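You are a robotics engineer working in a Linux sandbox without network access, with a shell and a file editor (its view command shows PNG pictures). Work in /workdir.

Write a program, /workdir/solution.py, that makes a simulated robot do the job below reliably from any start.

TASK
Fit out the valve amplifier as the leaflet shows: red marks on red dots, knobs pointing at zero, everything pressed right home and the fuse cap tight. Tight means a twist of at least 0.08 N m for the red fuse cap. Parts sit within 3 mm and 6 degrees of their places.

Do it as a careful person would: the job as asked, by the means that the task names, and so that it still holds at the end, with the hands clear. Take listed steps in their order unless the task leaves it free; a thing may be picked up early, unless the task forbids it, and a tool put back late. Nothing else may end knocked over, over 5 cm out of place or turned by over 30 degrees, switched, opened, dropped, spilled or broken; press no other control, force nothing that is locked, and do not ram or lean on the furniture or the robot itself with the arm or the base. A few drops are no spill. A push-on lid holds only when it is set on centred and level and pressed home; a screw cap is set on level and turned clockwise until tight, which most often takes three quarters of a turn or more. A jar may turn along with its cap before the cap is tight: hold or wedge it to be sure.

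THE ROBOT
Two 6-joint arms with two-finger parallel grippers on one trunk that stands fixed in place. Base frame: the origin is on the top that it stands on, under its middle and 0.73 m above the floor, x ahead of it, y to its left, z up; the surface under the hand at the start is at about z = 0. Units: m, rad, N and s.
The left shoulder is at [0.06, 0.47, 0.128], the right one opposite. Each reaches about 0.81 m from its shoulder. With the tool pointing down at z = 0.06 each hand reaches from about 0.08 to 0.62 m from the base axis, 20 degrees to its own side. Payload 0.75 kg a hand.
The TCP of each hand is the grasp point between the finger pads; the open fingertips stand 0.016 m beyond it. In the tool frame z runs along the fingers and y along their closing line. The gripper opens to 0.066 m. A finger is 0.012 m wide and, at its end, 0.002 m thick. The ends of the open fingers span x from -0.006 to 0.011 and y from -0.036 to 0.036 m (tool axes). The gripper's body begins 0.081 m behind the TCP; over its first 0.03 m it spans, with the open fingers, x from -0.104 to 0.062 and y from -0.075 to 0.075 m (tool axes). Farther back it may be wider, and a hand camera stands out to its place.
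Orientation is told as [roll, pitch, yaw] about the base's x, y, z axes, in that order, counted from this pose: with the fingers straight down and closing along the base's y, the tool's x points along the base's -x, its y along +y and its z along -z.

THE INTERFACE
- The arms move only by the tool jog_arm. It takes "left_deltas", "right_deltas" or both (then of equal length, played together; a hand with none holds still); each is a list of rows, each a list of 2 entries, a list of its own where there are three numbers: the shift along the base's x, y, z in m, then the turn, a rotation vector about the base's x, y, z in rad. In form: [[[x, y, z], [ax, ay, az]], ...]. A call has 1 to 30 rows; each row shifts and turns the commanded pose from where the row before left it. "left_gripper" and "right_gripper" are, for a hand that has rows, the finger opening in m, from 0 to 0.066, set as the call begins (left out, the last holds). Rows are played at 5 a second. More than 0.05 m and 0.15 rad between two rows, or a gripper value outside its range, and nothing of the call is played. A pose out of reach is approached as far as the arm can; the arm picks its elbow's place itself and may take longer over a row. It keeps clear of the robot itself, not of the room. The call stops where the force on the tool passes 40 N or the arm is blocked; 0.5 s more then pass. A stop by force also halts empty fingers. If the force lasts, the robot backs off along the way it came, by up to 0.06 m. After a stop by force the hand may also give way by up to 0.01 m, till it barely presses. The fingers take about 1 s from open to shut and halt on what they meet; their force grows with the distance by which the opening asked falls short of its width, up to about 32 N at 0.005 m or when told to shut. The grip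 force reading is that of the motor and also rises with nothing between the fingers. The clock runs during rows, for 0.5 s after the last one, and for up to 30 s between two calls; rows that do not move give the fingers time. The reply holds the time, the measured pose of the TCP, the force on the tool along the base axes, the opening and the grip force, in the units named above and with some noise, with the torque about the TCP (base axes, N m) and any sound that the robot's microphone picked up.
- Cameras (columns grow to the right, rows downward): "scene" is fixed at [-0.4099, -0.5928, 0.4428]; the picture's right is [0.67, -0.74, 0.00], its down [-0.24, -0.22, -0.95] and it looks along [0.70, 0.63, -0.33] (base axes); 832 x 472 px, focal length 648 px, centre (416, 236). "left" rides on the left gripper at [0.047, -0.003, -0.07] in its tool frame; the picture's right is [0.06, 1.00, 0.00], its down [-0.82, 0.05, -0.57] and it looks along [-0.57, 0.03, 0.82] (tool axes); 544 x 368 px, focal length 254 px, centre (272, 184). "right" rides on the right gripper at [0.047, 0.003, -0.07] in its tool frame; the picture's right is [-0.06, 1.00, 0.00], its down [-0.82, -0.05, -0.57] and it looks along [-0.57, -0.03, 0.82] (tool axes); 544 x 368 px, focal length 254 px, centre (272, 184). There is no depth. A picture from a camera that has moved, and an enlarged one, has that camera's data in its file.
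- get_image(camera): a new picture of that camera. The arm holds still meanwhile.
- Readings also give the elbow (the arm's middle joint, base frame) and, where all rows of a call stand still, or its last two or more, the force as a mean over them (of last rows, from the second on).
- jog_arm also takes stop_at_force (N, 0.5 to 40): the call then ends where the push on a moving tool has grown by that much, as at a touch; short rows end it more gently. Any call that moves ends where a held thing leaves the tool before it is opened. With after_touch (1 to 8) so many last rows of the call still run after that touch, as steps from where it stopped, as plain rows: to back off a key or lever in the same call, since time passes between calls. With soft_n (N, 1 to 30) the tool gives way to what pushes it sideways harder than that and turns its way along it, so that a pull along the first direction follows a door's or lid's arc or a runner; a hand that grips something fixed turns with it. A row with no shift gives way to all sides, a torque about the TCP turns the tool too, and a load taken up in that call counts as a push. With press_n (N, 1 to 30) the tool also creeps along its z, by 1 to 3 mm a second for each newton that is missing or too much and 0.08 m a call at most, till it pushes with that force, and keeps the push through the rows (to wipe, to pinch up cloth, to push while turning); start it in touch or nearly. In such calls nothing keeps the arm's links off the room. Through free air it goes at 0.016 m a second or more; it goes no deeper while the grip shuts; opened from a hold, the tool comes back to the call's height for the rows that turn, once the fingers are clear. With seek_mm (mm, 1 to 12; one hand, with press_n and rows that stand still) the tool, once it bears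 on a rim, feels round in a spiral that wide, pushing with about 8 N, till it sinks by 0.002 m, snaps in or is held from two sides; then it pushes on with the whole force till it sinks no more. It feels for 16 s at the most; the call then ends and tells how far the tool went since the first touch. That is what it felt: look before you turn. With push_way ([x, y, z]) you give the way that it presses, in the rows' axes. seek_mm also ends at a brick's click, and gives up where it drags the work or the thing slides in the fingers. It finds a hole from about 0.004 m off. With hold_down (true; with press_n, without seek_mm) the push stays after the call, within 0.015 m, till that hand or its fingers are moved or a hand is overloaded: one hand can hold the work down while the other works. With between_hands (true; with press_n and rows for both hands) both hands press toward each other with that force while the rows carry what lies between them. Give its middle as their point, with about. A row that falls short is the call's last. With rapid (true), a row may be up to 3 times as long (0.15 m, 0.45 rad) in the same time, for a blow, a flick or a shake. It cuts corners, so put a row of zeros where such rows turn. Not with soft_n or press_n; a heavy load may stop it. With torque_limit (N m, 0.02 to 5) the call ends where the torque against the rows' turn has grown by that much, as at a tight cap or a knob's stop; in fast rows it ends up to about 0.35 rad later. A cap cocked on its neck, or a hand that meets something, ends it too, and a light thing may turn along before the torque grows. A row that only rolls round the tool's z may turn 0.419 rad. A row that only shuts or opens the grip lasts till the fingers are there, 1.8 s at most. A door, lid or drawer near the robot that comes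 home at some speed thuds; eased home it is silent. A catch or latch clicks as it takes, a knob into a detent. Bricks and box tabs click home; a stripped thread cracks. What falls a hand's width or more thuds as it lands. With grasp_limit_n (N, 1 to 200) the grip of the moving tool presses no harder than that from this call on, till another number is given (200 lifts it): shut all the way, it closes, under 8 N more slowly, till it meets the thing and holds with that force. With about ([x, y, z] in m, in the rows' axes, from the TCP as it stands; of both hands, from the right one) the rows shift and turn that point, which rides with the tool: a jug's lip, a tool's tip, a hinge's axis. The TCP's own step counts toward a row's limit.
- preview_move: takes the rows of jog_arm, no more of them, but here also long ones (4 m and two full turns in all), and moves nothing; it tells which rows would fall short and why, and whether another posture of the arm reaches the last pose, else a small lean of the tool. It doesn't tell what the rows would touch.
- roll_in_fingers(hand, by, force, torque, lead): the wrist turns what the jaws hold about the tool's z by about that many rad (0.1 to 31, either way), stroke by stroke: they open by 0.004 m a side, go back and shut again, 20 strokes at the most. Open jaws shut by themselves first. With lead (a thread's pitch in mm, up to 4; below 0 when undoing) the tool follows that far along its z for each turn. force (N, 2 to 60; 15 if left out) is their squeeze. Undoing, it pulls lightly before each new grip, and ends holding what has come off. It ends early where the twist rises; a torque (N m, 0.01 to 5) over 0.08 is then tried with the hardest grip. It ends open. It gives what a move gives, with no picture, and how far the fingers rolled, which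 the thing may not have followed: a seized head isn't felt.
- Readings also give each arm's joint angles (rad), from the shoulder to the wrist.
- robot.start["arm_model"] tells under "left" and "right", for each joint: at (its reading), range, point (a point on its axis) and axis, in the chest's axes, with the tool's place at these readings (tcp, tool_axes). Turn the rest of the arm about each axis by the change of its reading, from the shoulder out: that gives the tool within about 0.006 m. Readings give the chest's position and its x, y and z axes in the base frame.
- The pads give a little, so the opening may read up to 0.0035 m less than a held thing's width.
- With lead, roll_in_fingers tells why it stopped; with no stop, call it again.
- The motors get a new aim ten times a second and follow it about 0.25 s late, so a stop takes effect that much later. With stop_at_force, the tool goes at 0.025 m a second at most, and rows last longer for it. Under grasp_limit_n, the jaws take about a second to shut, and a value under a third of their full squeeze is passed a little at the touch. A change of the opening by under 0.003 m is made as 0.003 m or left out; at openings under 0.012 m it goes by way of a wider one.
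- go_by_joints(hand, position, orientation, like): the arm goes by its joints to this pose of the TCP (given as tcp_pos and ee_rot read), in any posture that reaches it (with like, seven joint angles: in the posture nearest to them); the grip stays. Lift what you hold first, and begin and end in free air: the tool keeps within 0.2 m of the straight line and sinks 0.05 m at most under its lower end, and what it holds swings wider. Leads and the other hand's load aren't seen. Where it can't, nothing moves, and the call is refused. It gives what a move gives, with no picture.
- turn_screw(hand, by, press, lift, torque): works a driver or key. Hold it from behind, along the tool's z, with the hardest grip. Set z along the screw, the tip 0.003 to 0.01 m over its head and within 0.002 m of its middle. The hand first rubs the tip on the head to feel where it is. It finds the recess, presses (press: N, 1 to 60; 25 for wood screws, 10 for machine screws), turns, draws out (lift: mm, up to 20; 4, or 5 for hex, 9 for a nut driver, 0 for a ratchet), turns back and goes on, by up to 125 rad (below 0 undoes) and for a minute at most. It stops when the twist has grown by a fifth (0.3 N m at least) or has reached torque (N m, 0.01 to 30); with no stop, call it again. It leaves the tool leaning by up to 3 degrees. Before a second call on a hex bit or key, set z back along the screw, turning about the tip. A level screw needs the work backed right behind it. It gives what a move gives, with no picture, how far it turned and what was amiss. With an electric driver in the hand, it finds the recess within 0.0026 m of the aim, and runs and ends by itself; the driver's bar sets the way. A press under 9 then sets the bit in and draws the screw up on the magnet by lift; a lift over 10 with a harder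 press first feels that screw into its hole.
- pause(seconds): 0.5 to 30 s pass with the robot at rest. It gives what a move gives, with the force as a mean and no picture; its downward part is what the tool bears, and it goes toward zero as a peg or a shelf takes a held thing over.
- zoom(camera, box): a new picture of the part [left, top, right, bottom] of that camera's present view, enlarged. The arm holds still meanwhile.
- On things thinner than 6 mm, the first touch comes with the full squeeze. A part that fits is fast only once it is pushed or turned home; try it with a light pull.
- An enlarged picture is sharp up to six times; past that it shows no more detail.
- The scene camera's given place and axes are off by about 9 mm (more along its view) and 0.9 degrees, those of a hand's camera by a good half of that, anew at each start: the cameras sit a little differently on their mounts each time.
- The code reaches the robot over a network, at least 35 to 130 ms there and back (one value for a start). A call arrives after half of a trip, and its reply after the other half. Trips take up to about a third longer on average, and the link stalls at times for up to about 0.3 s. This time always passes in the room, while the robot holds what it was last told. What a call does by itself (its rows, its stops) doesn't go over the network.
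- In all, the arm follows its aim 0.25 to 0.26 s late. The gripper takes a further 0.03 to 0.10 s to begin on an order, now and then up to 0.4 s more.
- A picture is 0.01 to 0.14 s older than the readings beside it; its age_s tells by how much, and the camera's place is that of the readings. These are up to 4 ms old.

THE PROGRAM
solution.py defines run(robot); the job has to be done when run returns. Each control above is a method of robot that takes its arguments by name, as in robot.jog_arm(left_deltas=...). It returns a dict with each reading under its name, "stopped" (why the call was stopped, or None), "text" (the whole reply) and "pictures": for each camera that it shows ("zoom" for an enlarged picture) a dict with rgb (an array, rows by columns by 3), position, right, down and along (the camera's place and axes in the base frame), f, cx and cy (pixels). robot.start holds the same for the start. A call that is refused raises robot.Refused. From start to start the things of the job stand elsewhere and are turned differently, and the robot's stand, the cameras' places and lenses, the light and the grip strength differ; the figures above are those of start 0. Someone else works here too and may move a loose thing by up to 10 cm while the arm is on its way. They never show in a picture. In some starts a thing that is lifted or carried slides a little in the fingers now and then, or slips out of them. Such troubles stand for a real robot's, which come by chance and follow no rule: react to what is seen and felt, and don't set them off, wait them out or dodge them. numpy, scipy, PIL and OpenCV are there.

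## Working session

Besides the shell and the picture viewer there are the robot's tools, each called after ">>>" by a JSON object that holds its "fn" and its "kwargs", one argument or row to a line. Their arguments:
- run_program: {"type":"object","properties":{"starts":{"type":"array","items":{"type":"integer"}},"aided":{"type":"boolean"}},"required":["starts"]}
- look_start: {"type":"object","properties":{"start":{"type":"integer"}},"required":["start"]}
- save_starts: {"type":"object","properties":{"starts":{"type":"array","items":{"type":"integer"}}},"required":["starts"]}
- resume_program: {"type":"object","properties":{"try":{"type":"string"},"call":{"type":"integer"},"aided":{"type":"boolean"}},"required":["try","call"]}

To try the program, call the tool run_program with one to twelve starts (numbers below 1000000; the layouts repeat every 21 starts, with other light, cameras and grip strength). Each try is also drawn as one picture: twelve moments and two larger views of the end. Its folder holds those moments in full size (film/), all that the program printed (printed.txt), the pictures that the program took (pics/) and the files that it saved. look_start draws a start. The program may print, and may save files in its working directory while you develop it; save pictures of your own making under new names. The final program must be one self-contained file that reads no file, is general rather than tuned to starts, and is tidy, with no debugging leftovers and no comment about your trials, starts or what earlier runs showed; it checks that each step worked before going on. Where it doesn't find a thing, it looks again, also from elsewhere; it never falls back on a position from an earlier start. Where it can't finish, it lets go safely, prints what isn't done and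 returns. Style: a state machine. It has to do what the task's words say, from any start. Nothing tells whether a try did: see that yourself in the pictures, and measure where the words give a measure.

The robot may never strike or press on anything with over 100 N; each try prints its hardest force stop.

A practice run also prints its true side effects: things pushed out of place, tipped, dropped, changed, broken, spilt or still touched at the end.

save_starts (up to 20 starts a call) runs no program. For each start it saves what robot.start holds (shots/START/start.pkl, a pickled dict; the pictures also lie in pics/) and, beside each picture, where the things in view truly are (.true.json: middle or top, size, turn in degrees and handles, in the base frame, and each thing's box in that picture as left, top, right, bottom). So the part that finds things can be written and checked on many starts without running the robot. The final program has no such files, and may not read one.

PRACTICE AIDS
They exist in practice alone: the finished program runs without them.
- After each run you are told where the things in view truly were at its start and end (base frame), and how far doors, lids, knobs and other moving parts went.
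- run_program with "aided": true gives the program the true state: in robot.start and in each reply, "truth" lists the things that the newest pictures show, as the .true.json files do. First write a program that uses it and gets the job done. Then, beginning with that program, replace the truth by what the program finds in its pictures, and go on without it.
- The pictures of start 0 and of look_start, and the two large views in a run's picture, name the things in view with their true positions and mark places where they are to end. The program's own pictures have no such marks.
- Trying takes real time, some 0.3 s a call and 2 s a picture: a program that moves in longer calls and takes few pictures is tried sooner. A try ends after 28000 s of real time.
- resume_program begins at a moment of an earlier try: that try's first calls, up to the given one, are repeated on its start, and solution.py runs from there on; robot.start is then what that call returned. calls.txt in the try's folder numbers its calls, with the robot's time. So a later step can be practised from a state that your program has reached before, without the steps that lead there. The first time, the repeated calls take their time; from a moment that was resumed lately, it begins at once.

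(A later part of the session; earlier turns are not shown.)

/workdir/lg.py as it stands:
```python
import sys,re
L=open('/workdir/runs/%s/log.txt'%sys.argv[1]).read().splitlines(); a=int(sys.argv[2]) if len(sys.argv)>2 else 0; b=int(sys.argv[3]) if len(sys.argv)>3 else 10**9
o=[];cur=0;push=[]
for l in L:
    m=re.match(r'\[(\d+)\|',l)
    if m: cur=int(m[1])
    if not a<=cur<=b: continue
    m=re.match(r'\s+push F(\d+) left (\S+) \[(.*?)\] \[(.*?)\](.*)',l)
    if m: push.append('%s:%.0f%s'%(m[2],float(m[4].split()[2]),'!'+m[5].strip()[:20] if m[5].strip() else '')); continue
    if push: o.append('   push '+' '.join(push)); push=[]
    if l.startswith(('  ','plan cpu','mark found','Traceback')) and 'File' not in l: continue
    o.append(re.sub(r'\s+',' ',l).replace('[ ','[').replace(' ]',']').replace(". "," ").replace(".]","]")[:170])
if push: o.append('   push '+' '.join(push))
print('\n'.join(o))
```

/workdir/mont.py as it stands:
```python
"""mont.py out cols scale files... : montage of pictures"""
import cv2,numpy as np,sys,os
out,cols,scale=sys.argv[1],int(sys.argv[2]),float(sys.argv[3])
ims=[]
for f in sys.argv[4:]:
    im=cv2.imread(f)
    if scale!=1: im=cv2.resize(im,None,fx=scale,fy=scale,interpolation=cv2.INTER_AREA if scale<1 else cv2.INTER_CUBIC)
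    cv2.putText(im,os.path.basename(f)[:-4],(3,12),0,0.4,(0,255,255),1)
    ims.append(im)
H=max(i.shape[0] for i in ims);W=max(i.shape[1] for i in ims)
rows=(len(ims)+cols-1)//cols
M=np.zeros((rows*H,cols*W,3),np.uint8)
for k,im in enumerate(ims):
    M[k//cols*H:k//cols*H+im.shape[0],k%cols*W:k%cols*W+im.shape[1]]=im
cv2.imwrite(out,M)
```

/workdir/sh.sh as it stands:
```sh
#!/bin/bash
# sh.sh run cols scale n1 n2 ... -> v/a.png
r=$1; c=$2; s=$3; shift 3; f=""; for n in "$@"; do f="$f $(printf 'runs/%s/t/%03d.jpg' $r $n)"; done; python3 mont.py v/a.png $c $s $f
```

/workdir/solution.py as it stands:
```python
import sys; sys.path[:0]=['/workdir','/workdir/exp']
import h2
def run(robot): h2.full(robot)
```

>>> {"fn": "run_program", "kwargs": {
  "starts": [84,85,86,87,88,89,90,91,92,95],
  "aided": true
}}

```text
start 84: the program ran to its end; ended at 1340 s after 936 calls; force stops 0; side effects: none; picture: runs/033_start84/film.png
truly, at the start (base frame, m): amplifier chassis middle [0.266, -0.027, 0.048], turned 5.0 degrees; ceramic fuse middle [0.212, -0.198, 0.021], turned -58.0 degrees; small valve middle [0.262, 0.395, 0.015], turned -65.0 degrees; small valve middle [0.2, 0.278, 0.015], turned -8.0 degrees; large valve middle [0.355, 0.233, 0.059], turned -102.0 degrees; blue can capacitor middle [0.47, 0.301, 0.017], turned -174.0 degrees; red fuse cap middle [0.202, -0.296, 0.011], turned 122.0 degrees; large cream knob middle [0.06, 0.183, 0.01], turned -142.0 degrees; valve guard middle [0.38, -0.244, 0.032], turned 57.0 degrees; leaflet middle [0.584, 0.02, 0.133], turned -90.0 degrees; beech fuse block middle [0.212, -0.198, 0.008], turned -58.0 degrees; beech valve block middle [0.321, 0.265, 0.011], turned -87.0 degrees;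 green dotted key middle [0.365, -0.398, 0.009], turned -89.0 degrees
truly, at the end (base frame, m): amplifier chassis middle [0.266, -0.027, 0.048], turned 5.0 degrees; small valve middle [0.16, -0.009, 0.08], turned 4.0 degrees; small valve middle [0.208, -0.006, 0.08], turned 4.0 degrees; large valve middle [0.26, -0.001, 0.089], turned 4.0 degrees; blue can capacitor middle [0.319, 0.016, 0.074], turned 5.0 degrees; red fuse cap middle [0.381, -0.06, 0.064], turned -176.0 degrees; large cream knob middle [0.19, -0.079, 0.06], turned 4.0 degrees; small cream knob middle [0.26, -0.074, 0.06], turned 5.0 degrees; valve guard middle [0.211, -0.005, 0.11], turned -175.0 degrees; black key middle [0.22, -0.445, 0.015], turned -89.0 degrees; black key middle [0.22, -0.5, 0.015], turned -92.0 degrees; purple dotted key middle [0.365, -0.452, 0.009], turned -90.0 degrees; green dotted key middle [0.365, -0.398, 0.009], turned -89.0 degrees; black key middle [0.22, -0.555, 0.015], turned -86.0 degrees; orange dotted key middle [0.365, -0.506, 0.009], turned -91.0 degrees; blue dotted key middle [0.365, -0.56, 0.009], turned -89.0 degrees

start 85: the program ran to its end; ended at 1287 s after 896 calls; force stops 0; side effects: none; picture: runs/033_start85/film.png
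truly, at the start (base frame, m): amplifier chassis middle [0.405, 0.061, 0.048], turned -91.0 degrees; ceramic fuse middle [0.235, -0.033, 0.021], turned -81.0 degrees; small valve middle [0.374, 0.458, 0.015], turned 133.0 degrees; small valve middle [0.177, 0.303, 0.015], turned 7.0 degrees; large valve middle [0.466, 0.329, 0.059], turned -109.0 degrees; blue can capacitor middle [0.259, 0.253, 0.017], turned -123.0 degrees; red fuse cap middle [0.283, -0.178, 0.011], turned 102.0 degrees; large cream knob middle [0.103, 0.105, 0.01], turned -159.0 degrees; small cream knob middle [0.163, 0.105, 0.01], turned 103.0 degrees; valve guard middle [0.47, -0.245, 0.032], turned 2.0 degrees; beech fuse block middle [0.235, -0.033, 0.008], turned -81.0 degrees; beech valve block middle [0.435, 0.364, 0.011], turned -94.0 degrees; leaflet middle [0.634, 0.07, 0.133], turned -90.0 degrees; green dotted key middle [0.415, -0.348, 0.009], turned -89.0 degrees; black key middle [0.27, -0.395, 0.015], turned -89.0 degrees
truly, at the end (base frame, m): amplifier chassis middle [0.405, 0.061, 0.048], turned -91.0 degrees; small valve middle [0.432, 0.116, 0.08], turned -91.0 degrees; small valve middle [0.433, 0.164, 0.08], turned -91.0 degrees; large valve middle [0.432, 0.064, 0.089], turned -92.0 degrees; blue can capacitor middle [0.443, 0.004, 0.074], turned -91.0 degrees; red fuse cap middle [0.362, -0.051, 0.064], turned -138.0 degrees; large cream knob middle [0.36, 0.141, 0.06], turned -90.0 degrees; small cream knob middle [0.36, 0.071, 0.06], turned -91.0 degrees; valve guard middle [0.432, 0.113, 0.11], turned -91.0 degrees; black key middle [0.27, -0.45, 0.015], turned -92.0 degrees; black key middle [0.27, -0.395, 0.015], turned -89.0 degrees; black key middle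 [0.27, -0.505, 0.015], turned -86.0 degrees; orange dotted key middle [0.415, -0.456, 0.009], turned -91.0 degrees; purple dotted key middle [0.415, -0.402, 0.009], turned -90.0 degrees; blue dotted key middle [0.415, -0.51, 0.009], turned -89.0 degrees; green dotted key middle [0.415, -0.348, 0.009], turned -89.0 degrees

start 86: the program ran to its end; ended at 1326 s after 889 calls; force stops 0; side effects: none; picture: runs/033_start86/film.png
truly, at the start (base frame, m): amplifier chassis middle [0.345, 0.003, 0.048], turned -91.0 degrees; small valve middle [0.396, 0.388, 0.015], turned 37.0 degrees; small valve middle [0.1, 0.224, 0.015], turned -143.0 degrees; large valve middle [0.401, 0.25, 0.018], turned -30.0 degrees; blue can capacitor middle [0.126, 0.342, 0.017], turned -9.0 degrees; red fuse cap middle [0.258, -0.341, 0.011], turned 141.0 degrees; large cream knob middle [0.097, 0.093, 0.01], turned 88.0 degrees; small cream knob middle [0.161, 0.131, 0.01], turned -153.0 degrees; valve guard middle [0.369, -0.283, 0.072], turned -92.0 degrees; beech valve block middle [0.305, 0.27, 0.011], turned -90.0 degrees; leaflet middle [0.569, 0.119, 0.133], turned -87.0 degrees; beech fuse block middle [0.18, -0.12, 0.008], turned -95.0 degrees; green dotted key middle [0.365, -0.398, 0.009], turned -89.0 degrees
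truly, at the end (base frame, m): amplifier chassis middle [0.345, 0.003, 0.048], turned -92.0 degrees; small valve middle [0.372, 0.058, 0.08], turned -92.0 degrees; small valve middle [0.373, 0.106, 0.08], turned -93.0 degrees; large valve middle [0.371, 0.006, 0.089], turned -92.0 degrees; blue can capacitor middle [0.381, -0.054, 0.074], turned -92.0 degrees; red fuse cap middle [0.3, -0.108, 0.064], turned 152.0 degrees; large cream knob middle [0.301, 0.084, 0.06], turned -92.0 degrees; small cream knob middle [0.299, 0.014, 0.06], turned -90.0 degrees; valve guard middle [0.372, 0.055, 0.11], turned -92.0 degrees; black key middle [0.22, -0.445, 0.015], turned -89.0 degrees; black key middle [0.22, -0.5, 0.015], turned -92.0 degrees; purple dotted key middle [0.365, -0.452, 0.009], turned -90.0 degrees; green dotted key middle [0.365, -0.398, 0.009], turned -89.0 degrees; black key middle [0.22, -0.555, 0.015], turned -86.0 degrees; orange dotted key middle [0.365, -0.506, 0.009], turned -91.0 degrees; blue dotted key middle [0.365, -0.56, 0.009], turned -89.0 degrees

start 87: the program ran to its end; ended at 1477 s after 992 calls; force stops 0; side effects: none; picture: runs/033_start87/film.png
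truly, at the start (base frame, m): amplifier chassis middle [0.361, 0.006, 0.048], turned -85.0 degrees; small valve middle [0.163, 0.28, 0.015], turned -21.0 degrees; small valve middle [0.219, 0.139, 0.015], turned 9.0 degrees; large valve middle [0.338, 0.237, 0.059], turned -105.0 degrees; blue can capacitor middle [0.433, 0.294, 0.017], turned 26.0 degrees; red fuse cap middle [0.199, -0.287, 0.011], turned 103.0 degrees; large cream knob middle [0.037, 0.081, 0.01], turned 114.0 degrees; small cream knob middle [0.2, 0.023, 0.01], turned 140.0 degrees; valve guard middle [0.34, -0.283, 0.032], turned -70.0 degrees; beech valve block middle [0.305, 0.27, 0.011], turned -90.0 degrees; beech fuse block middle [0.179, -0.133, 0.008], turned -87.0 degrees; leaflet middle [0.582, 0.029, 0.133], turned -91.0 degrees; green dotted key middle [0.365, -0.398, 0.009], turned -89.0 degrees; purple dotted key middle [0.365, -0.452, 0.009], turned -90.0 degrees; black key middle [0.22, -0.445, 0.015], turned -89.0 degrees
truly, at the end (base frame, m): amplifier chassis middle [0.361, 0.006, 0.048], turned -85.0 degrees; small valve middle [0.377, 0.111, 0.08], turned -84.0 degrees; small valve middle [0.381, 0.064, 0.08], turned -85.0 degrees; large valve middle [0.386, 0.012, 0.089], turned -86.0 degrees; blue can capacitor middle [0.404, -0.047, 0.074], turned -85.0 degrees; red fuse cap middle [0.329, -0.11, 0.064], turned -27.0 degrees; large cream knob middle [0.307, 0.081, 0.06], turned -85.0 degrees; small cream knob middle [0.314, 0.011, 0.06], turned -84.0 degrees; valve guard middle [0.382, 0.061, 0.11], turned -85.0 degrees; black key middle [0.22, -0.445, 0.015], turned -89.0 degrees; black key middle [0.22, -0.5, 0.015], turned -92.0 degrees; purple dotted key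 middle [0.365, -0.452, 0.009], turned -90.0 degrees; black key middle [0.22, -0.555, 0.015], turned -86.0 degrees; green dotted key middle [0.365, -0.398, 0.009], turned -89.0 degrees; orange dotted key middle [0.365, -0.506, 0.009], turned -91.0 degrees; blue dotted key middle [0.365, -0.56, 0.009], turned -89.0 degrees

start 88: the program ran to its end; ended at 1367 s after 921 calls; force stops 0; side effects: none; picture: runs/033_start88/film.png
truly, at the start (base frame, m): amplifier chassis middle [0.341, 0.004, 0.048], turned -91.0 degrees; ceramic fuse middle [0.16, -0.057, 0.021], turned -98.0 degrees; small valve middle [0.167, 0.332, 0.015], turned -45.0 degrees; small valve middle [0.272, 0.237, 0.05], turned -120.0 degrees; large valve middle [0.407, 0.259, 0.018], turned 132.0 degrees; blue can capacitor middle [0.034, 0.187, 0.017], turned 95.0 degrees; red fuse cap middle [0.236, -0.302, 0.011], turned 33.0 degrees; large cream knob middle [0.11, 0.046, 0.01], turned 156.0 degrees; small cream knob middle [0.213, 0.149, 0.01], turned -179.0 degrees; valve guard middle [0.383, -0.273, 0.032], turned -135.0 degrees; beech valve block middle [0.305, 0.27, 0.011], turned -90.0 degrees; leaflet middle [0.584, 0.02, 0.133], turned -90.0 degrees; beech fuse block middle [0.16, -0.057, 0.008], turned -98.0 degrees; green dotted key middle [0.365, -0.398, 0.009], turned -89.0 degrees; purple dotted key middle [0.365, -0.452, 0.009], turned -90.0 degrees; black key middle [0.22, -0.445, 0.015], turned -89.0 degrees
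truly, at the end (base frame, m): amplifier chassis middle [0.341, 0.004, 0.048], turned -91.0 degrees; small valve middle [0.368, 0.059, 0.08], turned -91.0 degrees; small valve middle [0.369, 0.107, 0.08], turned -92.0 degrees; large valve middle [0.367, 0.007, 0.089], turned -92.0 degrees; blue can capacitor middle [0.377, -0.053, 0.074], turned -91.0 degrees; red fuse cap middle [0.296, -0.107, 0.064], turned 61.0 degrees; large cream knob middle [0.297, 0.085, 0.06], turned -91.0 degrees; small cream knob middle [0.295, 0.015, 0.06], turned -93.0 degrees; valve guard middle [0.368, 0.056, 0.11], turned -92.0 degrees; black key middle [0.22, -0.445, 0.015], turned -89.0 degrees; black key middle [0.22, -0.5, 0.015], turned -92.0 degrees; purple dotted key middle [0.365, -0.452, 0.009], turned -90.0 degrees; black key middle [0.22, -0.555, 0.015], turned -86.0 degrees; green dotted key middle [0.365, -0.398, 0.009], turned -89.0 degrees; orange dotted key middle [0.365, -0.506, 0.009], turned -91.0 degrees; blue dotted key middle [0.365, -0.56, 0.009], turned -89.0 degrees

start 89: the program ran to its end; ended at 1265 s after 859 calls; force stops 0; side effects: none; picture: runs/033_start89/film.png
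truly, at the start (base frame, m): amplifier chassis middle [0.387, 0.085, 0.048], turned -85.0 degrees; small valve middle [0.379, 0.384, 0.05], turned -68.0 degrees; small valve middle [0.381, 0.318, 0.05], turned -118.0 degrees; large valve middle [0.447, 0.32, 0.059], turned -103.0 degrees; blue can capacitor middle [0.188, 0.268, 0.017], turned 68.0 degrees; red fuse cap middle [0.361, -0.117, 0.011], turned -141.0 degrees; large cream knob middle [0.093, 0.044, 0.01], turned -88.0 degrees; small cream knob middle [0.194, 0.128, 0.01], turned -23.0 degrees; valve guard middle [0.498, -0.187, 0.032], turned -179.0 degrees; beech fuse block middle [0.19, -0.118, 0.008], turned -68.0 degrees; beech valve block middle [0.413, 0.352, 0.011], turned -88.0 degrees; leaflet middle [0.627, 0.144, 0.133], turned -92.0 degrees; green dotted key middle [0.415, -0.348, 0.009], turned -89.0 degrees; black key middle [0.27, -0.395, 0.015], turned -89.0 degrees
truly, at the end (base frame, m): amplifier chassis middle [0.387, 0.085, 0.048], turned -85.0 degrees; small valve middle [0.404, 0.19, 0.08], turned -85.0 degrees; small valve middle [0.408, 0.143, 0.08], turned -85.0 degrees; large valve middle [0.412, 0.091, 0.089], turned -86.0 degrees; blue can capacitor middle [0.43, 0.032, 0.074], turned -85.0 degrees; red fuse cap middle [0.355, -0.031, 0.064], turned 148.0 degrees; large cream knob middle [0.334, 0.16, 0.06], turned -85.0 degrees; small cream knob middle [0.34, 0.091, 0.06], turned -85.0 degrees; valve guard middle [0.408, 0.14, 0.11], turned 95.0 degrees; black key middle [0.27, -0.45, 0.015], turned -92.0 degrees; black key middle [0.27, -0.395, 0.015], turned -89.0 degrees; black key middle [0.27, -0.505, 0.015], turned -86.0 degrees; orange dotted key middle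 [0.415, -0.456, 0.009], turned -91.0 degrees; purple dotted key middle [0.415, -0.402, 0.009], turned -90.0 degrees; blue dotted key middle [0.415, -0.51, 0.009], turned -89.0 degrees; beech valve block middle [0.413, 0.352, 0.011], turned -88.0 degrees

start 90: the program ran to its end; ended at 1815 s after 1191 calls; force stops 0; side effects: none; picture: runs/033_start90/film.png
truly, at the start (base frame, m): amplifier chassis middle [0.422, 0.025, 0.048], turned -87.0 degrees; ceramic fuse middle [0.269, -0.108, 0.021], turned -61.0 degrees; small valve middle [0.322, 0.303, 0.05], turned -70.0 degrees; small valve middle [0.255, 0.263, 0.015], turned 8.0 degrees; large valve middle [0.388, 0.237, 0.059], turned -105.0 degrees; blue can capacitor middle [0.47, 0.246, 0.017], turned 19.0 degrees; red fuse cap middle [0.253, -0.215, 0.011], turned -113.0 degrees; large cream knob middle [0.213, 0.178, 0.01], turned -98.0 degrees; small cream knob middle [0.21, 0.006, 0.01], turned 37.0 degrees; valve guard middle [0.455, -0.263, 0.032], turned 112.0 degrees; beech valve block middle [0.355, 0.27, 0.011], turned -90.0 degrees; beech fuse block middle [0.269, -0.108, 0.008], turned -61.0 degrees; leaflet middle [0.634, 0.02, 0.133], turned -90.0 degrees; green dotted key middle [0.415, -0.398, 0.009], turned -89.0 degrees; black key middle [0.27, -0.445, 0.015], turned -89.0 degrees; purple dotted key middle [0.415, -0.452, 0.009], turned -90.0 degrees
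truly, at the end (base frame, m): amplifier chassis middle [0.422, 0.025, 0.048], turned -87.0 degrees; small valve middle [0.443, 0.13, 0.08], turned -88.0 degrees; small valve middle [0.445, 0.083, 0.08], turned -87.0 degrees; large valve middle [0.448, 0.031, 0.089], turned -87.0 degrees; blue can capacitor middle [0.463, -0.029, 0.074], turned -87.0 degrees; red fuse cap middle [0.386, -0.089, 0.064], turned -180.0 degrees; large cream knob middle [0.372, 0.103, 0.06], turned -87.0 degrees; small cream knob middle [0.376, 0.033, 0.06], turned -87.0 degrees; valve guard middle [0.445, 0.08, 0.11], turned -87.0 degrees; black key middle [0.27, -0.445, 0.015], turned -89.0 degrees; black key middle [0.27, -0.5, 0.015], turned -92.0 degrees; black key middle [0.27, -0.555, 0.015], turned -86.0 degrees; purple dotted key middle [0.415, -0.452, 0.009], turned -90.0 degrees; green dotted key middle [0.415, -0.398, 0.009], turned -89.0 degrees; orange dotted key middle [0.415, -0.506, 0.009], turned -91.0 degrees; beech valve block middle [0.355, 0.27, 0.011], turned -90.0 degrees

start 91: the program ran to its end; ended at 1702 s after 1205 calls; force stops 0; side effects: none; picture: runs/033_start91/film.png
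truly, at the start (base frame, m): amplifier chassis middle [0.327, -0.001, 0.048], turned -89.0 degrees; ceramic fuse middle [0.133, -0.151, 0.021], turned -60.0 degrees; small valve middle [0.324, 0.374, 0.015], turned 3.0 degrees; small valve middle [0.27, 0.218, 0.05], turned -119.0 degrees; large valve middle [0.43, 0.278, 0.018], turned 165.0 degrees; blue can capacitor middle [0.085, 0.281, 0.017], turned -107.0 degrees; red fuse cap middle [0.149, -0.336, 0.011], turned 113.0 degrees; large cream knob middle [0.146, 0.211, 0.01], turned 60.0 degrees; small cream knob middle [0.129, 0.053, 0.01], turned -44.0 degrees; valve guard middle [0.368, -0.276, 0.032], turned -92.0 degrees; beech valve block middle [0.303, 0.251, 0.011], turned -89.0 degrees; leaflet middle [0.575, 0.02, 0.133], turned -90.0 degrees; beech fuse block middle [0.133, -0.151, 0.008], turned -60.0 degrees; green dotted key middle [0.365, -0.398, 0.009], turned -89.0 degrees; purple dotted key middle [0.365, -0.452, 0.009], turned -90.0 degrees
truly, at the end (base frame, m): amplifier chassis middle [0.327, -0.001, 0.048], turned -89.0 degrees; small valve middle [0.352, 0.055, 0.08], turned -88.0 degrees; small valve middle [0.35, 0.103, 0.08], turned -90.0 degrees; large valve middle [0.353, 0.003, 0.089], turned -90.0 degrees; blue can capacitor middle [0.366, -0.056, 0.074], turned -89.0 degrees; red fuse cap middle [0.287, -0.114, 0.064], turned 86.0 degrees; large cream knob middle [0.279, 0.078, 0.06], turned -87.0 degrees; small cream knob middle [0.281, 0.008, 0.06], turned -90.0 degrees; valve guard middle [0.352, 0.052, 0.11], turned -89.0 degrees; black key middle [0.22, -0.445, 0.015], turned -89.0 degrees; black key middle [0.22, -0.5, 0.015], turned -92.0 degrees; purple dotted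 key middle [0.365, -0.452, 0.009], turned -90.0 degrees; green dotted key middle [0.365, -0.398, 0.009], turned -89.0 degrees; black key middle [0.22, -0.555, 0.015], turned -86.0 degrees; orange dotted key middle [0.365, -0.506, 0.009], turned -91.0 degrees; blue dotted key middle [0.365, -0.56, 0.009], turned -89.0 degrees

start 92: the program ran to its end; ended at 2019 s after 1438 calls; force stops 0; side effects: none; picture: runs/033_start92/film.png
truly, at the start (base frame, m): amplifier chassis middle [0.38, 0.016, 0.048], turned -87.0 degrees; ceramic fuse middle [0.244, -0.161, 0.021], turned -85.0 degrees; small valve middle [0.389, 0.411, 0.015], turned -177.0 degrees; small valve middle [0.206, 0.275, 0.015], turned 147.0 degrees; large valve middle [0.39, 0.274, 0.018], turned 168.0 degrees; red fuse cap middle [0.227, -0.236, 0.011], turned -108.0 degrees; large cream knob middle [0.201, 0.158, 0.01], turned -58.0 degrees; small cream knob middle [0.133, 0.029, 0.01], turned -39.0 degrees; valve guard middle [0.445, -0.304, 0.032], turned -7.0 degrees; beech fuse block middle [0.244, -0.161, 0.008], turned -85.0 degrees; beech valve block middle [0.305, 0.27, 0.011], turned -90.0 degrees; leaflet middle [0.584, 0.02, 0.133], turned -90.0 degrees; green dotted key middle [0.365, -0.398, 0.009], turned -89.0 degrees
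truly, at the end (base frame, m): amplifier chassis middle [0.38, 0.016, 0.048], turned -87.0 degrees; ceramic fuse middle [0.244, -0.161, 0.021], turned -85.0 degrees; small valve middle [0.4, 0.121, 0.08], turned -88.0 degrees; small valve middle [0.403, 0.073, 0.08], turned -87.0 degrees; large valve middle [0.406, 0.021, 0.089], turned -88.0 degrees; blue can capacitor middle [0.338, 0.301, 0.047], turned -91.0 degrees; red fuse cap middle [0.227, -0.236, 0.011], turned -108.0 degrees; large cream knob middle [0.201, 0.158, 0.01], turned -58.0 degrees; small cream knob middle [0.133, 0.029, 0.01], turned -39.0 degrees; valve guard middle [0.445, -0.304, 0.032], turned -7.0 degrees; black key middle [0.22, -0.445, 0.015], turned -89.0 degrees; black key middle [0.22, -0.5, 0.015], turned -92.0 degrees; purple dotted key middle [0.365, -0.452, 0.009], turned -90.0 degrees; green dotted key middle [0.365, -0.398, 0.009], turned -89.0 degrees; black key middle [0.22, -0.555, 0.015], turned -86.0 degrees; orange dotted key middle [0.365, -0.506, 0.009], turned -91.0 degrees

start 95: the program ran to its end; ended at 1943 s after 1286 calls; force stops 0; side effects: none; picture: runs/033_start95/film.png
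truly, at the start (base frame, m): amplifier chassis middle [0.287, -0.048, 0.048], turned 180.0 degrees; ceramic fuse middle [0.226, -0.184, 0.021], turned -53.0 degrees; small valve middle [0.112, 0.283, 0.015], turned 132.0 degrees; small valve middle [0.256, 0.197, 0.05], turned -122.0 degrees; large valve middle [0.415, 0.218, 0.018], turned 109.0 degrees; blue can capacitor middle [0.379, 0.341, 0.017], turned 48.0 degrees; red fuse cap middle [0.238, -0.282, 0.011], turned -165.0 degrees; large cream knob middle [0.101, 0.109, 0.01], turned -103.0 degrees; small cream knob middle [0.192, 0.138, 0.01], turned 36.0 degrees; valve guard middle [0.376, -0.271, 0.032], turned 135.0 degrees; beech valve block middle [0.289, 0.229, 0.011], turned -92.0 degrees; beech fuse block middle [0.226, -0.184, 0.008], turned -53.0 degrees; leaflet middle [0.584, 0.02, 0.133], turned -90.0 degrees; green dotted key middle [0.365, -0.398, 0.009], turned -89.0 degrees; purple dotted key middle [0.365, -0.452, 0.009], turned -90.0 degrees; black key middle [0.22, -0.445, 0.015], turned -89.0 degrees
truly, at the end (base frame, m): amplifier chassis middle [0.287, -0.048, 0.048], turned 180.0 degrees; small valve middle [0.343, -0.074, 0.08], turned 179.0 degrees; small valve middle [0.391, -0.074, 0.08], turned -180.0 degrees; large valve middle [0.291, -0.074, 0.089], turned 179.0 degrees; blue can capacitor middle [0.231, -0.085, 0.074], turned 180.0 degrees; red fuse cap middle [0.175, -0.005, 0.064], turned 22.0 degrees; large cream knob middle [0.367, -0.002, 0.06], turned -180.0 degrees; small cream knob middle [0.297, -0.002, 0.06], turned 180.0 degrees; valve guard middle [0.34, -0.074, 0.11], turned 180.0 degrees; black key middle [0.22, -0.445, 0.015], turned -89.0 degrees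; black key middle [0.22, -0.5, 0.015], turned -92.0 degrees; purple dotted key middle [0.365, -0.452, 0.009], turned -90.0 degrees; black key middle [0.22, -0.555, 0.015], turned -86.0 degrees; green dotted key middle [0.365, -0.398, 0.009], turned -89.0 degrees; orange dotted key middle [0.365, -0.506, 0.009], turned -91.0 degrees; blue dotted key middle [0.365, -0.56, 0.009], turned -89.0 degrees
```

```bash
cd /workdir && cp bak/solution_031.py solution.py; python3 st.py 033 | cut -c1-200 | head -90
```

```text
# 033_start84
   [331|518] !! stopped in row 9 (left hand): the held thing left the tool; the commanded pose is now the measured one 
   [331|518] SETBACK TAKE Setback the left arm was held up: stopped in row 9 (left hand): the held thing left the tool; the commanded pose is now the mea
   [333|520] SETBACK FIND_CHASSIS Setback the left arm was held up: stopped in row 1 (left hand): the held thing left the tool; the commanded pose is now
   [478|728] !! stopped in row 3 (left hand): it sank and bears again, or is held from two sides; the commanded pose is now the measured one 
   [933|1340] PRINT All parts are fitted.
   [936|1340] END cpu 130 rss 297
   done: svalv svalv lvalv capac/L2 fuse cap lknob/L2 sknob/L2 guard
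# 033_start85
   [193|329] !! stopped in row 3 (left hand): it sank and bears again, or is held from two sides; the commanded pose is now the measured one 
   [893|1286] PRINT All parts are fitted.
   [896|1286] END cpu 123 rss 263
   done: svalv/L2 svalv/L2 lvalv capac/L2 fuse cap lknob sknob guard/L2
# 033_start86
   [482|771] !! stopped in row 3 (left hand): it sank and bears again, or is held from two sides; the commanded pose is now the measured one 
   [886|1325] PRINT All parts are fitted.
   [889|1325] END cpu 126 rss 343
   done: svalv/L2 svalv/L2 lvalv/L2 capac/L2 fuse cap lknob sknob guard
# 033_start87
   [989|1477] PRINT All parts are fitted.
   [992|1477] END cpu 155 rss 338
   done: svalv/L2 svalv/L2 lvalv capac/L3 fuse cap lknob/L2 sknob guard/L2
# 033_start88
   [165|289] !! stopped in row 3 (left hand): it sank and bears again, or is held from two sides; the commanded pose is now the measured one 
   [918|1366] PRINT All parts are fitted.
   [921|1366] END cpu 153 rss 339
   done: svalv svalv/L2 lvalv/L2 capac/L2 fuse cap lknob sknob guard/L2
# 033_start89
   [856|1264] PRINT All parts are fitted.
   [859|1264] END cpu 136 rss 276
   done: svalv svalv lvalv capac/L2 fuse cap lknob/L2 sknob guard/L2/P1
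# 033_start90
   [460|750] !! stopped in row 9 (right hand): the held thing left the tool; the commanded pose is now the measured one 
   [460|750] SETBACK TAKE Setback the right arm was held up: stopped in row 9 (right hand): the held thing left the tool; the commanded pose is now the m
   [570|930] SETBACK SET_DOWN Setback the capacitor has been set down again and again | set_down:2869
   [1054|1613] SETBACK LOCATE Missing the guard has to be looked for | locate:2836 locate:2204
   [1188|1815] PRINT All parts are fitted.
   [1191|1815] END cpu 278 rss 354
   done: svalv svalv/L2 lvalv capac/L7 fuse cap lknob sknob guard/L3
# 033_start91
   [414|630] !! stopped in row 8 (left hand): the held thing left the tool; the commanded pose is now the measured one 
   [414|630] SETBACK TAKE Setback the left arm was held up: stopped in row 8 (left hand): the held thing left the tool; the commanded pose is now the mea
   [535|791] SETBACK CARRY Setback the left arm cannot reach that far | carry:2859 arrive:2549 line:433 reach:428
   [621|914] SETBACK SET_DOWN Setback the capacitor has been set down again and again | set_down:2869
   [662|986] SETBACK SET_DOWN Slid the capacitor has slid in the fingers | set_down:2865 set_down:2341 check_hold:2309
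   [1006|1447] MOVED small cream knob [0.129, 0.053, 0.01] -44.0 0 -> [0.113, 0.145, 0.01] -53.0 0
   [1006|1447] SETBACK TAKE Setback the small knob does not show before the fingers | take:2850 take:2261 last_look:2251
   [1014|1462] SETBACK LOCATE Missing the small knob has to be looked for | locate:2836 locate:2204
   [1202|1701] PRINT All parts are fitted.
   [1205|1701] END cpu 178 rss 340
   done: svalv svalv/L2 lvalv/L2 capac/L6 fuse cap lknob sknob guard/L2
# 033_start92
   [355|563] SETBACK TAKE Setback no hand can take the large valve from where it is | take:2849 choose_grip:2111
   [365|575] SETBACK LOCATE Missing the large valve has to be looked for | locate:2836 locate:2204
   [793|1191] SETBACK CARRY Setback the left arm cannot reach that far | carry:2859 arrive:2547 line:433 reach:428
   [813|1239] !! stopped in row 3 (left hand): it sank and bears again, or is held from two sides; the commanded pose is now the measured one 
   [820|1248] MOVED beech valve block [0.305, 0.27, 0.011] -90.0 0 -> [0.304, 0.28, 0.011] -89.0 0
   [821|1248] SETBACK LOCATE Missing the capacitor has to be looked for | locate:2836 locate:2204
   [866|1300] SETBACK CHOOSE Missing the capacitor has to be looked for | choose:2828
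   [961|1427] MOVED leaflet [0.584, 0.02, 0.133] -90.0 0 -> [0.584, -0.72, 0.133] -90.0 0
   [1435|2019] PRINT Not done: capacitor, fuse, fuse cap, large knob, small knob, guard
   [1438|2019] END cpu 246 rss 361
   done: svalv/L2/T1 svalv/L2 lvalv/L2
# 033_start95
   [300|483] !! stopped in row 7 (left hand): the held thing left the tool; the commanded pose is now the measured one 
   [300|483] SETBACK TAKE Setback the left arm was held up: stopped in row 7 (left hand): the held thing left the tool; the commanded pose is now the mea
   [623|1008] SETBACK SET_DOWN Setback the capacitor has been set down again and again | set_down:2869
   [736|1212] SETBACK CARRY Slid the capacitor has slid in the fingers | carry:2859 arrive:2544 check_hold:2309
   [1041|1629] MOVED large cream knob [0.101, 0.109, 0.01] -103.0 0 -> [0.165, 0.088, 0.01] -106.0 0
   [1041|1629] SETBACK TAKE Setback the large knob does not show before the fingers | take:2850 take:2261 last_look:2251
   [1052|1640] SETBACK LOCATE Missing the large knob has to be looked for | locate:2836 locate:2204
   [1283|1943] PRINT All parts are fitted.
   [1286|1943] END cpu 275 rss 416
   done: svalv svalv/L2 lvalv capac/L8 fuse cap lknob sknob guard/P1
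```

```bash
cd /workdir && python3 lg.py 033_start92 640 920 | cut -c1-190 | head -120
```

```text
[640|929] locate [144] large valve 0.50 d [0 1 0.2 0.6 0.1 -0] 
[640|929] mark [145] large valve 0.51 d [0.6 -0.1 -0 -0.7 -0.4 103.7] mark 0.52 26
[640|929] == TAKE large valve cpu 146
[640|929] grip left cost 9.10 h54 w39 tilt 75 eye [62 -66 31]
[643|952] last look [146] large valve 0.45 d [-1.2 0.7 -0.2 0.9 0.6 0] 
[650|966] closed 37.4 gap 49 F 28.2 miss [-0.7 -1.3 -0.3 -0 0 0.6]
[652|968] held [147] large valve 0.51 d [0.4 1.2 0.3 0.5 -0.2 -5.9] (slid 0.51 kept 0.51)
[652|968] == CARRY large valve cpu 162
[652|968] place cost=inf index=3.95
[652|968] == SET_DOWN large valve cpu 162
[656|973] swung [148] large valve 0.42 d [2.7 -2.6 -2.7 -8.2 -9.2 3.7] (stayed 0.45)
[656|973] held [149] large valve 0.46 d [0.1 -0.5 -0.3 -0.4 0 3.2] (slid 0.45 kept 0.46)
[657|973] block [150] valve block 0.00 d [0 0 0 0 0 0] 
[660|980] above rest [0.2 -0 20.2 0.1 -0.1 -0.3]
   push 23.7:2 22.4:2 21.6:1 18.1:2 13.9:2 12.3:2 10.9:2 8.8:2 7.4:2 5.9:2 5.4:3 5.2:8
[675|997] == CHOOSE large valve cpu 163
[675|997] == LOCATE large valve cpu 163
[678|999] locate [151] large valve 0.63 d [0.6 -0.3 0 -0.2 0.2 -120] 
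[678|999] mark [152] large valve 0.63 d [0.4 -0.3 0.7 0.1 0.2 2.9] mark 0.67 20
[678|999] == TAKE large valve cpu 164
[678|999] grip left cost 0.82 h54 w39 tilt 15 eye [-60 19 111]
[681|1007] last look [153] large valve 0.49 d [-0.4 0.2 0.6 -0 -0 -0] 
[685|1014] closed 35.4 gap 63 F 28.2 miss [-0.2 -1.5 1 -0 -0.2 0.1]
[687|1016] held [154] large valve 0.53 d [-0.2 -1.4 -0.4 -0.2 -0.1 -2.7] (slid 0.56 kept 0.53)
[687|1016] == CARRY large valve cpu 165
[687|1016] place cost=0.416 index=inf
[691|1027] held [155] large valve 0.55 d [0.3 -0.1 -0.6 -0 -0.4 -1.7] (slid 0.55 kept 0.55)
[699|1038] measure [156, 157] large valve 0.57 d [0.4 -0 -0.5 0.3 -0.1 4.6] marks [14, 27] ERR [-1.4 -0.7 22.5 0 0.6 4.8] TRUE [-1 -1 39] yaw 4 tilt 1
[700|1040] == ALIGN large valve cpu 165
[707|1050] measure [158, 159] large valve 0.56 d [-0.5 -2.4 0.7 -2.4 0.9 0.3] marks [12, 24] ERR [-1.2 -6.7 0.5 -2.9 1.4 -0.1] TRUE [0 -4 17] yaw -1 tilt 3
[713|1059] measure [160, 161] large valve 0.57 d [-0 -0 0 -0.2 0.1 -0.3] marks [12, 25] ERR [-0.1 -0.1 3.7 -0.4 0.1 -0.4] TRUE [-1 0 20] yaw -1 tilt 0
[713|1059] == PRESS large valve cpu 166
   push 21.8:1 17.0:3 16.3:2 12.8:7 11.7:10 9.7:4 9.5:5 8.5:10 8.5:9 7.8:16 7.5:13 7.1:19 6.7:19
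[727|1074] !! snap
   push 2.4:24!snap 2.4:23
[729|1076] == RELEASE large valve cpu 166
[731|1080] == CHECK large valve cpu 166
[733|1080] inspect [162, 163] large valve 0.61 d [0 0.2 0.3 -0.3 0.3 0.3] marks [13, 23] ERR [0.1 0.1 0.1 -0.3 0.4 0.3] TRUE [0 0 1] yaw -1 tilt 1
[733|1080] DONE large valve legs 2 snapped True presses 0 tries 0 TRUE [0 0 1] yaw -1 tilt 1
[733|1080] == CHOOSE capacitor cpu 167
[733|1080] == LOCATE capacitor cpu 167
[739|1090] locate [164] valve block 0.74 d [0.2 -0.3 0.2 -0.4 0 0.1] 
[742|1094] locate [165] capacitor 0.62 d [1.2 1.8 -0 1.1 -0.8 0.1] 
[742|1094] mark [166] capacitor 0.58 d [0.4 0.5 -0.1 -0.1 -0.7 85] mark 0.48 14
[742|1094] == TAKE capacitor cpu 167
[742|1094] grip left cost 12.33 h33 w34 tilt 52 eye [88 -27 46]
[745|1114] last look [167] capacitor 0.51 d [0.3 0.4 -0.3 0.5 -0.3 -0] 
[750|1123] closed 32.8 gap 44 F 28.5 miss [0.5 0 -0.2 0.1 0.2 0.1]
[752|1125] held [168] capacitor 0.75 d [0.1 -0.3 -0.3 -0.1 -0.1 1.7] (slid 0.75 kept 0.75)
[752|1125] == CARRY capacitor cpu 184
[752|1125] place cost=inf index=9.384
[752|1125] == SET_DOWN capacitor cpu 184
[755|1130] held [169] capacitor 0.65 d [0.3 0.1 0.1 0.4 -0.7 -5.4] (slid 0.65 kept 0.65)
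[756|1130] block [170] valve block 0.00 d [0 0 0 -0 0 -0] 
[759|1137] above rest [0.1 -0.5 21.1 -0 -0.2 -0.3]
   push 23.5:1 21.3:2 18.2:2 15.4:1 12.0:1 8.9:2 5.8:2 4.9:5 4.8:11
[771|1151] == CHOOSE capacitor cpu 184
[771|1151] == LOCATE capacitor cpu 184
[774|1153] locate [171] capacitor 0.74 d [-0.4 0.2 -1.1 -0 -1 -60] 
[774|1153] mark [172] capacitor 0.73 d [-0 0.1 -0.1 0 -0.1 4.7] mark 0.68 18
[774|1153] == TAKE capacitor cpu 185
[774|1153] grip left cost 6.82 h33 w34 tilt 22 eye [13 1 122]
[777|1159] last look [173] capacitor 0.73 d [2.1 -0.9 -0.1 0 0.1 0] 
[781|1166] closed 32.5 gap 58 F 27.5 miss [0.5 -0.2 0.2 -0 0.1 -0.1]
[783|1168] held [174] capacitor 0.82 d [5 1.5 0.6 1.7 -4.3 0.5] (slid 0.82 kept 0.71)
[783|1168] == CARRY capacitor cpu 187
[783|1168] place cost=4.657 index=10.567
[788|1183] held [175] capacitor 0.65 d [0.9 0.6 -2.1 0.1 -0.3 1.9] (slid 0.70 kept 0.65)
[793|1191] glimpse shift=[-0.9 -1.3 -0.7]
[793|1191] SETBACK CARRY Setback the left arm cannot reach that far | carry:2859 arrive:2547 line:433 reach:428
[793|1191] == RECOVER capacitor cpu 188
[793|1191] == FIND_CHASSIS capacitor cpu 188
[800|1203] chassis right 30 [380.8 15.8 0.1 0 0 -86.7] ([0.38, 0.016, 0.048], -87.0)
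[800|1203] == CHOOSE capacitor cpu 189
[800|1203] == CARRY capacitor cpu 189
[800|1203] place cost=inf index=inf
[800|1203] == SET_DOWN capacitor cpu 189
[805|1217] held [176] capacitor 0.82 d [2.8 0.8 -4.4 0.2 -1.3 0.4] (slid 0.82 kept 0.40)
[806|1217] block [177] valve block 0.73 d [-0.3 -0.3 -1.5 0.6 -0.5 -0] 
[807|1220] above rest [0.1 -0.4 20.9 0.3 -0.3 0.1]
   push 22.8:2 20.0:2 18.9:6 18.8:9
[813|1239] !! stopped in row 3 (left hand): it sank and bears again, or is held from two sides; the commanded pose is now the measured one 
[813|1239] SEEK moved [1.4 -10.2 -17] [1 -1.2 -0.3]
   push 1.9:8
[817|1245] == CHOOSE capacitor cpu 191
[817|1245] == LOCATE capacitor cpu 191
[820|1248] MOVED beech valve block [0.305, 0.27, 0.011] -90.0 0 -> [0.304, 0.28, 0.011] -89.0 0
[821|1248] locate [178] capacitor 0.21 d [-25.7 -0.7 -4.4 62.6 78.2 78.7] 
[821|1248] SETBACK LOCATE Missing the capacitor has to be looked for | locate:2836 locate:2204
[821|1248] == RECOVER capacitor cpu 192
[821|1248] == FIND_CHASSIS capacitor cpu 192
[825|1255] chassis left 29 [379 15.7 -0.1 -0.1 0 -86.8] ([0.38, 0.016, 0.048], -87.0)
[825|1255] == CHOOSE capacitor cpu 193
[825|1255] == SURVEY capacitor cpu 193
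[866|1300] survey 179 191 leaflet 3; guard 3; valve block 4; fuse block 4; fuse cap 1; large knob 2; small knob 1; fuse 2 clutter 8
[866|1300] == CHOOSE capacitor cpu 197
[866|1300] SETBACK CHOOSE Missing the capacitor has to be looked for | choose:2828
[866|1300] == RECOVER capacitor cpu 197
[866|1300] == FIND_CHASSIS capacitor cpu 197
[872|1314] chassis left 29 [379.4 15.6 0.2 -0 -0.1 -86.8] ([0.38, 0.016, 0.048], -87.0)
[872|1314] == CHOOSE capacitor cpu 197
[872|1314] == SURVEY capacitor cpu 197
[912|1364] survey 192 203 leaflet 3; guard 4; valve block 2; fuse block 1; fuse cap 3; large knob 1; small knob 2; fuse 3 clutter 8
[912|1364] == CHOOSE capacitor cpu 201
[912|1364] SETBACK CHOOSE Missing the capacitor has to be looked for | choose:2828
[912|1364] == RECOVER capacitor cpu 201
[912|1364] == FIND_CHASSIS capacitor cpu 201
[918|1374] chassis left 26 [379 16.5 -0.3 -0.1 0.1 -86.7] ([0.38, 0.016, 0.048], -87.0)
[918|1374] == CHOOSE capacitor cpu 201
[918|1374] == SURVEY capacitor cpu 201
```

```bash
cd /workdir && python3 lg.py 033_start90 400 720 | grep -v "held\|last look\|closed\|above rest\|block \[" | cut -c1-170 | head -90
```

```text
[404|643] == CHOOSE capacitor cpu 120
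[404|643] == LOCATE capacitor cpu 120
[407|645] locate [77] valve block 0.75 d [-0 -0.2 -0.1 -0.3 0.1 -0.1] 
[410|648] locate [78] capacitor 0.70 d [-0.5 -2.8 0.8 0.2 -0.4 -90] 
[410|648] mark [79] capacitor 0.70 d [-0.1 0 -0 0.2 -0.1 -119.9] mark 0.00 0
[413|653] mark [80] capacitor 0.59 d [-0.1 0.9 -0.2 -0.1 0.5 -15] mark 0.44 29
[413|653] == TAKE capacitor cpu 121
[413|653] grip right cost 6.20 h46 w34 tilt 45 eye [94 -9 72]
[427|676] swung [82] capacitor 0.46 d [0.2 0.2 -2.8 -0.4 -7 -4.4] (stayed 0.49)
[427|676] == CARRY capacitor cpu 124
[427|676] place cost=inf index=inf
[427|676] == SET_DOWN capacitor cpu 124
[431|690] swung [84] capacitor 0.48 d [1.1 -0.3 -2.2 -0.7 -7.3 -2.3] (stayed 0.50)
   push 15.8:1 13.8:1 11.4:1 9.2:0 8.9:3 8.7:5
[442|707] == CHOOSE capacitor cpu 136
[442|707] == LOCATE capacitor cpu 136
[447|714] locate [86] valve block 0.75 d [0 -0.1 0.3 0.6 0.1 0.2] 
[450|716] locate [87] capacitor 0.67 d [-1.9 6 0.7 -0.2 -0.5 -90] 
[450|716] mark [88] capacitor 0.61 d [-0.1 0 -0 0 -0.1 33.2] mark 0.48 29
[450|716] == TAKE capacitor cpu 137
[450|716] grip right cost 9.15 h46 w34 tilt 38 eye [16 1 142]
[460|750] == RECOVER capacitor cpu 153
[460|750] == FIND_CHASSIS capacitor cpu 153
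[466|759] chassis left 30 [420.4 26.5 -0.7 -0 0.1 -86.7] ([0.422, 0.025, 0.048], -87.0)
[466|759] == CHOOSE capacitor cpu 154
[466|759] == SURVEY capacitor cpu 154
[507|812] survey 90 102 leaflet 4; guard 4; valve block 3; fuse block 3; capacitor 5; fuse cap 2; large knob 3; small knob 4; fuse 2 clutter 9
[507|812] == CHOOSE capacitor cpu 159
[507|812] == LOCATE capacitor cpu 159
[512|823] locate [103] valve block 0.74 d [1.4 -0.3 2.7 0.2 0.5 0.1] 
[515|826] locate [104] capacitor 0.66 d [0.6 2.5 0.7 -0.8 0.3 0.1] 
[515|826] mark [105] capacitor 0.60 d [0 0.1 0 0 -0.1 120] mark 0.57 27
[515|826] == TAKE capacitor cpu 159
[515|826] grip left cost 10.51 h33 w34 tilt 52 eye [81 -45 42]
[524|853] == CARRY capacitor cpu 174
[524|853] place cost=inf index=9.497
[524|853] == SET_DOWN capacitor cpu 174
   push 23.2:2 20.6:2 18.0:1 14.9:2 11.7:1 9.3:2 6.4:2 4.7:5 4.6:8
[542|878] == CHOOSE capacitor cpu 175
[542|878] == LOCATE capacitor cpu 175
[545|879] locate [110] capacitor 0.74 d [0.7 -1 -0.1 -0.8 -0.7 75] 
[545|879] mark [111] capacitor 0.73 d [-0.1 0.2 -0.2 0.1 -0.2 2.6] mark 0.65 17
[545|879] == TAKE capacitor cpu 175
[545|879] grip left cost 7.24 h33 w34 tilt 45 eye [91 2 54]
[555|905] swung [113] capacitor 0.52 d [-0.5 1 -0.6 0.4 -1.7 5.1] (stayed 0.51)
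[555|905] == CARRY capacitor cpu 190
[555|905] place cost=inf index=6.817
[555|905] == SET_DOWN capacitor cpu 191
   push 15.1:1 12.7:2 10.7:1 8.2:2 7.8:5 7.9:8
[570|930] SETBACK SET_DOWN Setback the capacitor has been set down again and again | set_down:2869
[570|930] == RECOVER capacitor cpu 191
[570|930] == FIND_CHASSIS capacitor cpu 191
[574|935] chassis left 29 [420.8 25.6 -0.3 -0 -0 -86.7] ([0.422, 0.025, 0.048], -87.0)
[574|935] == CHOOSE capacitor cpu 191
[574|935] == LOCATE capacitor cpu 191
[577|938] locate [116] valve block 0.75 d [-0.8 -0.1 -0.9 -0.8 -0.1 -0.3] 
[580|942] locate [117] capacitor 0.72 d [-0.6 -1.6 0.7 0.3 -0.6 -90] 
[580|942] mark [118] capacitor 0.55 d [0.4 -0 -0.1 -0.1 -0.3 10] mark 0.26 26
[583|947] mark [119] capacitor 0.61 d [0.1 1.3 0.1 0.2 0.8 -8.3] mark 0.45 29
[583|947] == TAKE capacitor cpu 192
[583|947] grip right cost 5.36 h46 w34 tilt 45 eye [94 -9 72]
[597|971] swung [121] capacitor 0.49 d [-0.9 0 -2.4 -1.3 -5.8 -0.3] (stayed 0.48)
[597|971] == CARRY capacitor cpu 195
[597|971] place cost=inf index=inf
[597|971] == SET_DOWN capacitor cpu 195
[601|985] swung [123] capacitor 0.46 d [-0.7 -0.1 -2.1 0.1 -6.5 1.2] (stayed 0.48)
   push 14.0:2 8.8:3 8.9:2 8.7:4 8.4:8
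[614|1007] SETBACK SET_DOWN Setback the capacitor has been set down again and again | set_down:2869
[614|1007] == RECOVER capacitor cpu 208
[614|1007] == FIND_CHASSIS capacitor cpu 208
[620|1017] chassis left 31 [420.5 25.9 -0.6 0 0 -86.7] ([0.422, 0.025, 0.048], -87.0)
[620|1017] == CHOOSE capacitor cpu 209
[620|1017] == LOCATE capacitor cpu 209
[623|1022] locate [125] valve block 0.73 d [1.2 0.7 0.1 0.2 0.3 0.2] 
[626|1024] locate [126] capacitor 0.62 d [-1.6 1.8 0.9 0.1 0.2 -90] 
[626|1024] mark [127] capacitor 0.66 d [0.2 -0 -0 0 -0.1 17.6] mark 0.61 27
[626|1024] == TAKE capacitor cpu 209
[626|1024] grip right cost 5.98 h46 w34 tilt 45 eye [94 -9 72]
[639|1044] swung [129] capacitor 0.44 d [0.6 -1.2 -2.5 -0.4 -7.2 -5.6] (stayed 0.44)
[639|1044] == CARRY capacitor cpu 212
[639|1044] place cost=3.201 index=inf
[644|1053] swung [131] capacitor 0.45 d [-0.4 0.2 -2.1 0.4 -6 -2.4] (stayed 0.40)
[652|1063] measure [133, 134] capacitor 0.51 d [-0.1 0 -0.1 0.4 0.1 -6.3] marks [22, 22] ERR [0.2 -2.7 29.8 0 -0 -6.4] TRUE [-0 -3 46] yaw -2 tilt 1
[653|1066] == ALIGN capacitor cpu 213
[658|1072] measure [135, 136] capacitor 0.44 d [-0.3 -0.5 -2.4 -0.6 0.9 -0.9] marks [13, 20] ERR [-0.4 -0.7 -0 -0.6 0.9 -0.9] TRUE [0 0 16] yaw 2 tilt 1
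[658|1072] == PRESS capacitor cpu 213
   push 17.9:1 17.1:2 17.0:6 15.2:7 14.8:9 12.9:9 11.3:11 10.6:12 8.4:13 8.2:14 7.6:17
[670|1084] !! snap
   push 3.0:16!snap 2.9:18
[672|1086] == RELEASE capacitor cpu 214
```

```bash
cd /workdir && ./sh.sh 033_start92 3 0.9 171 174 175 176 177 178
```

```text
(no output)
```

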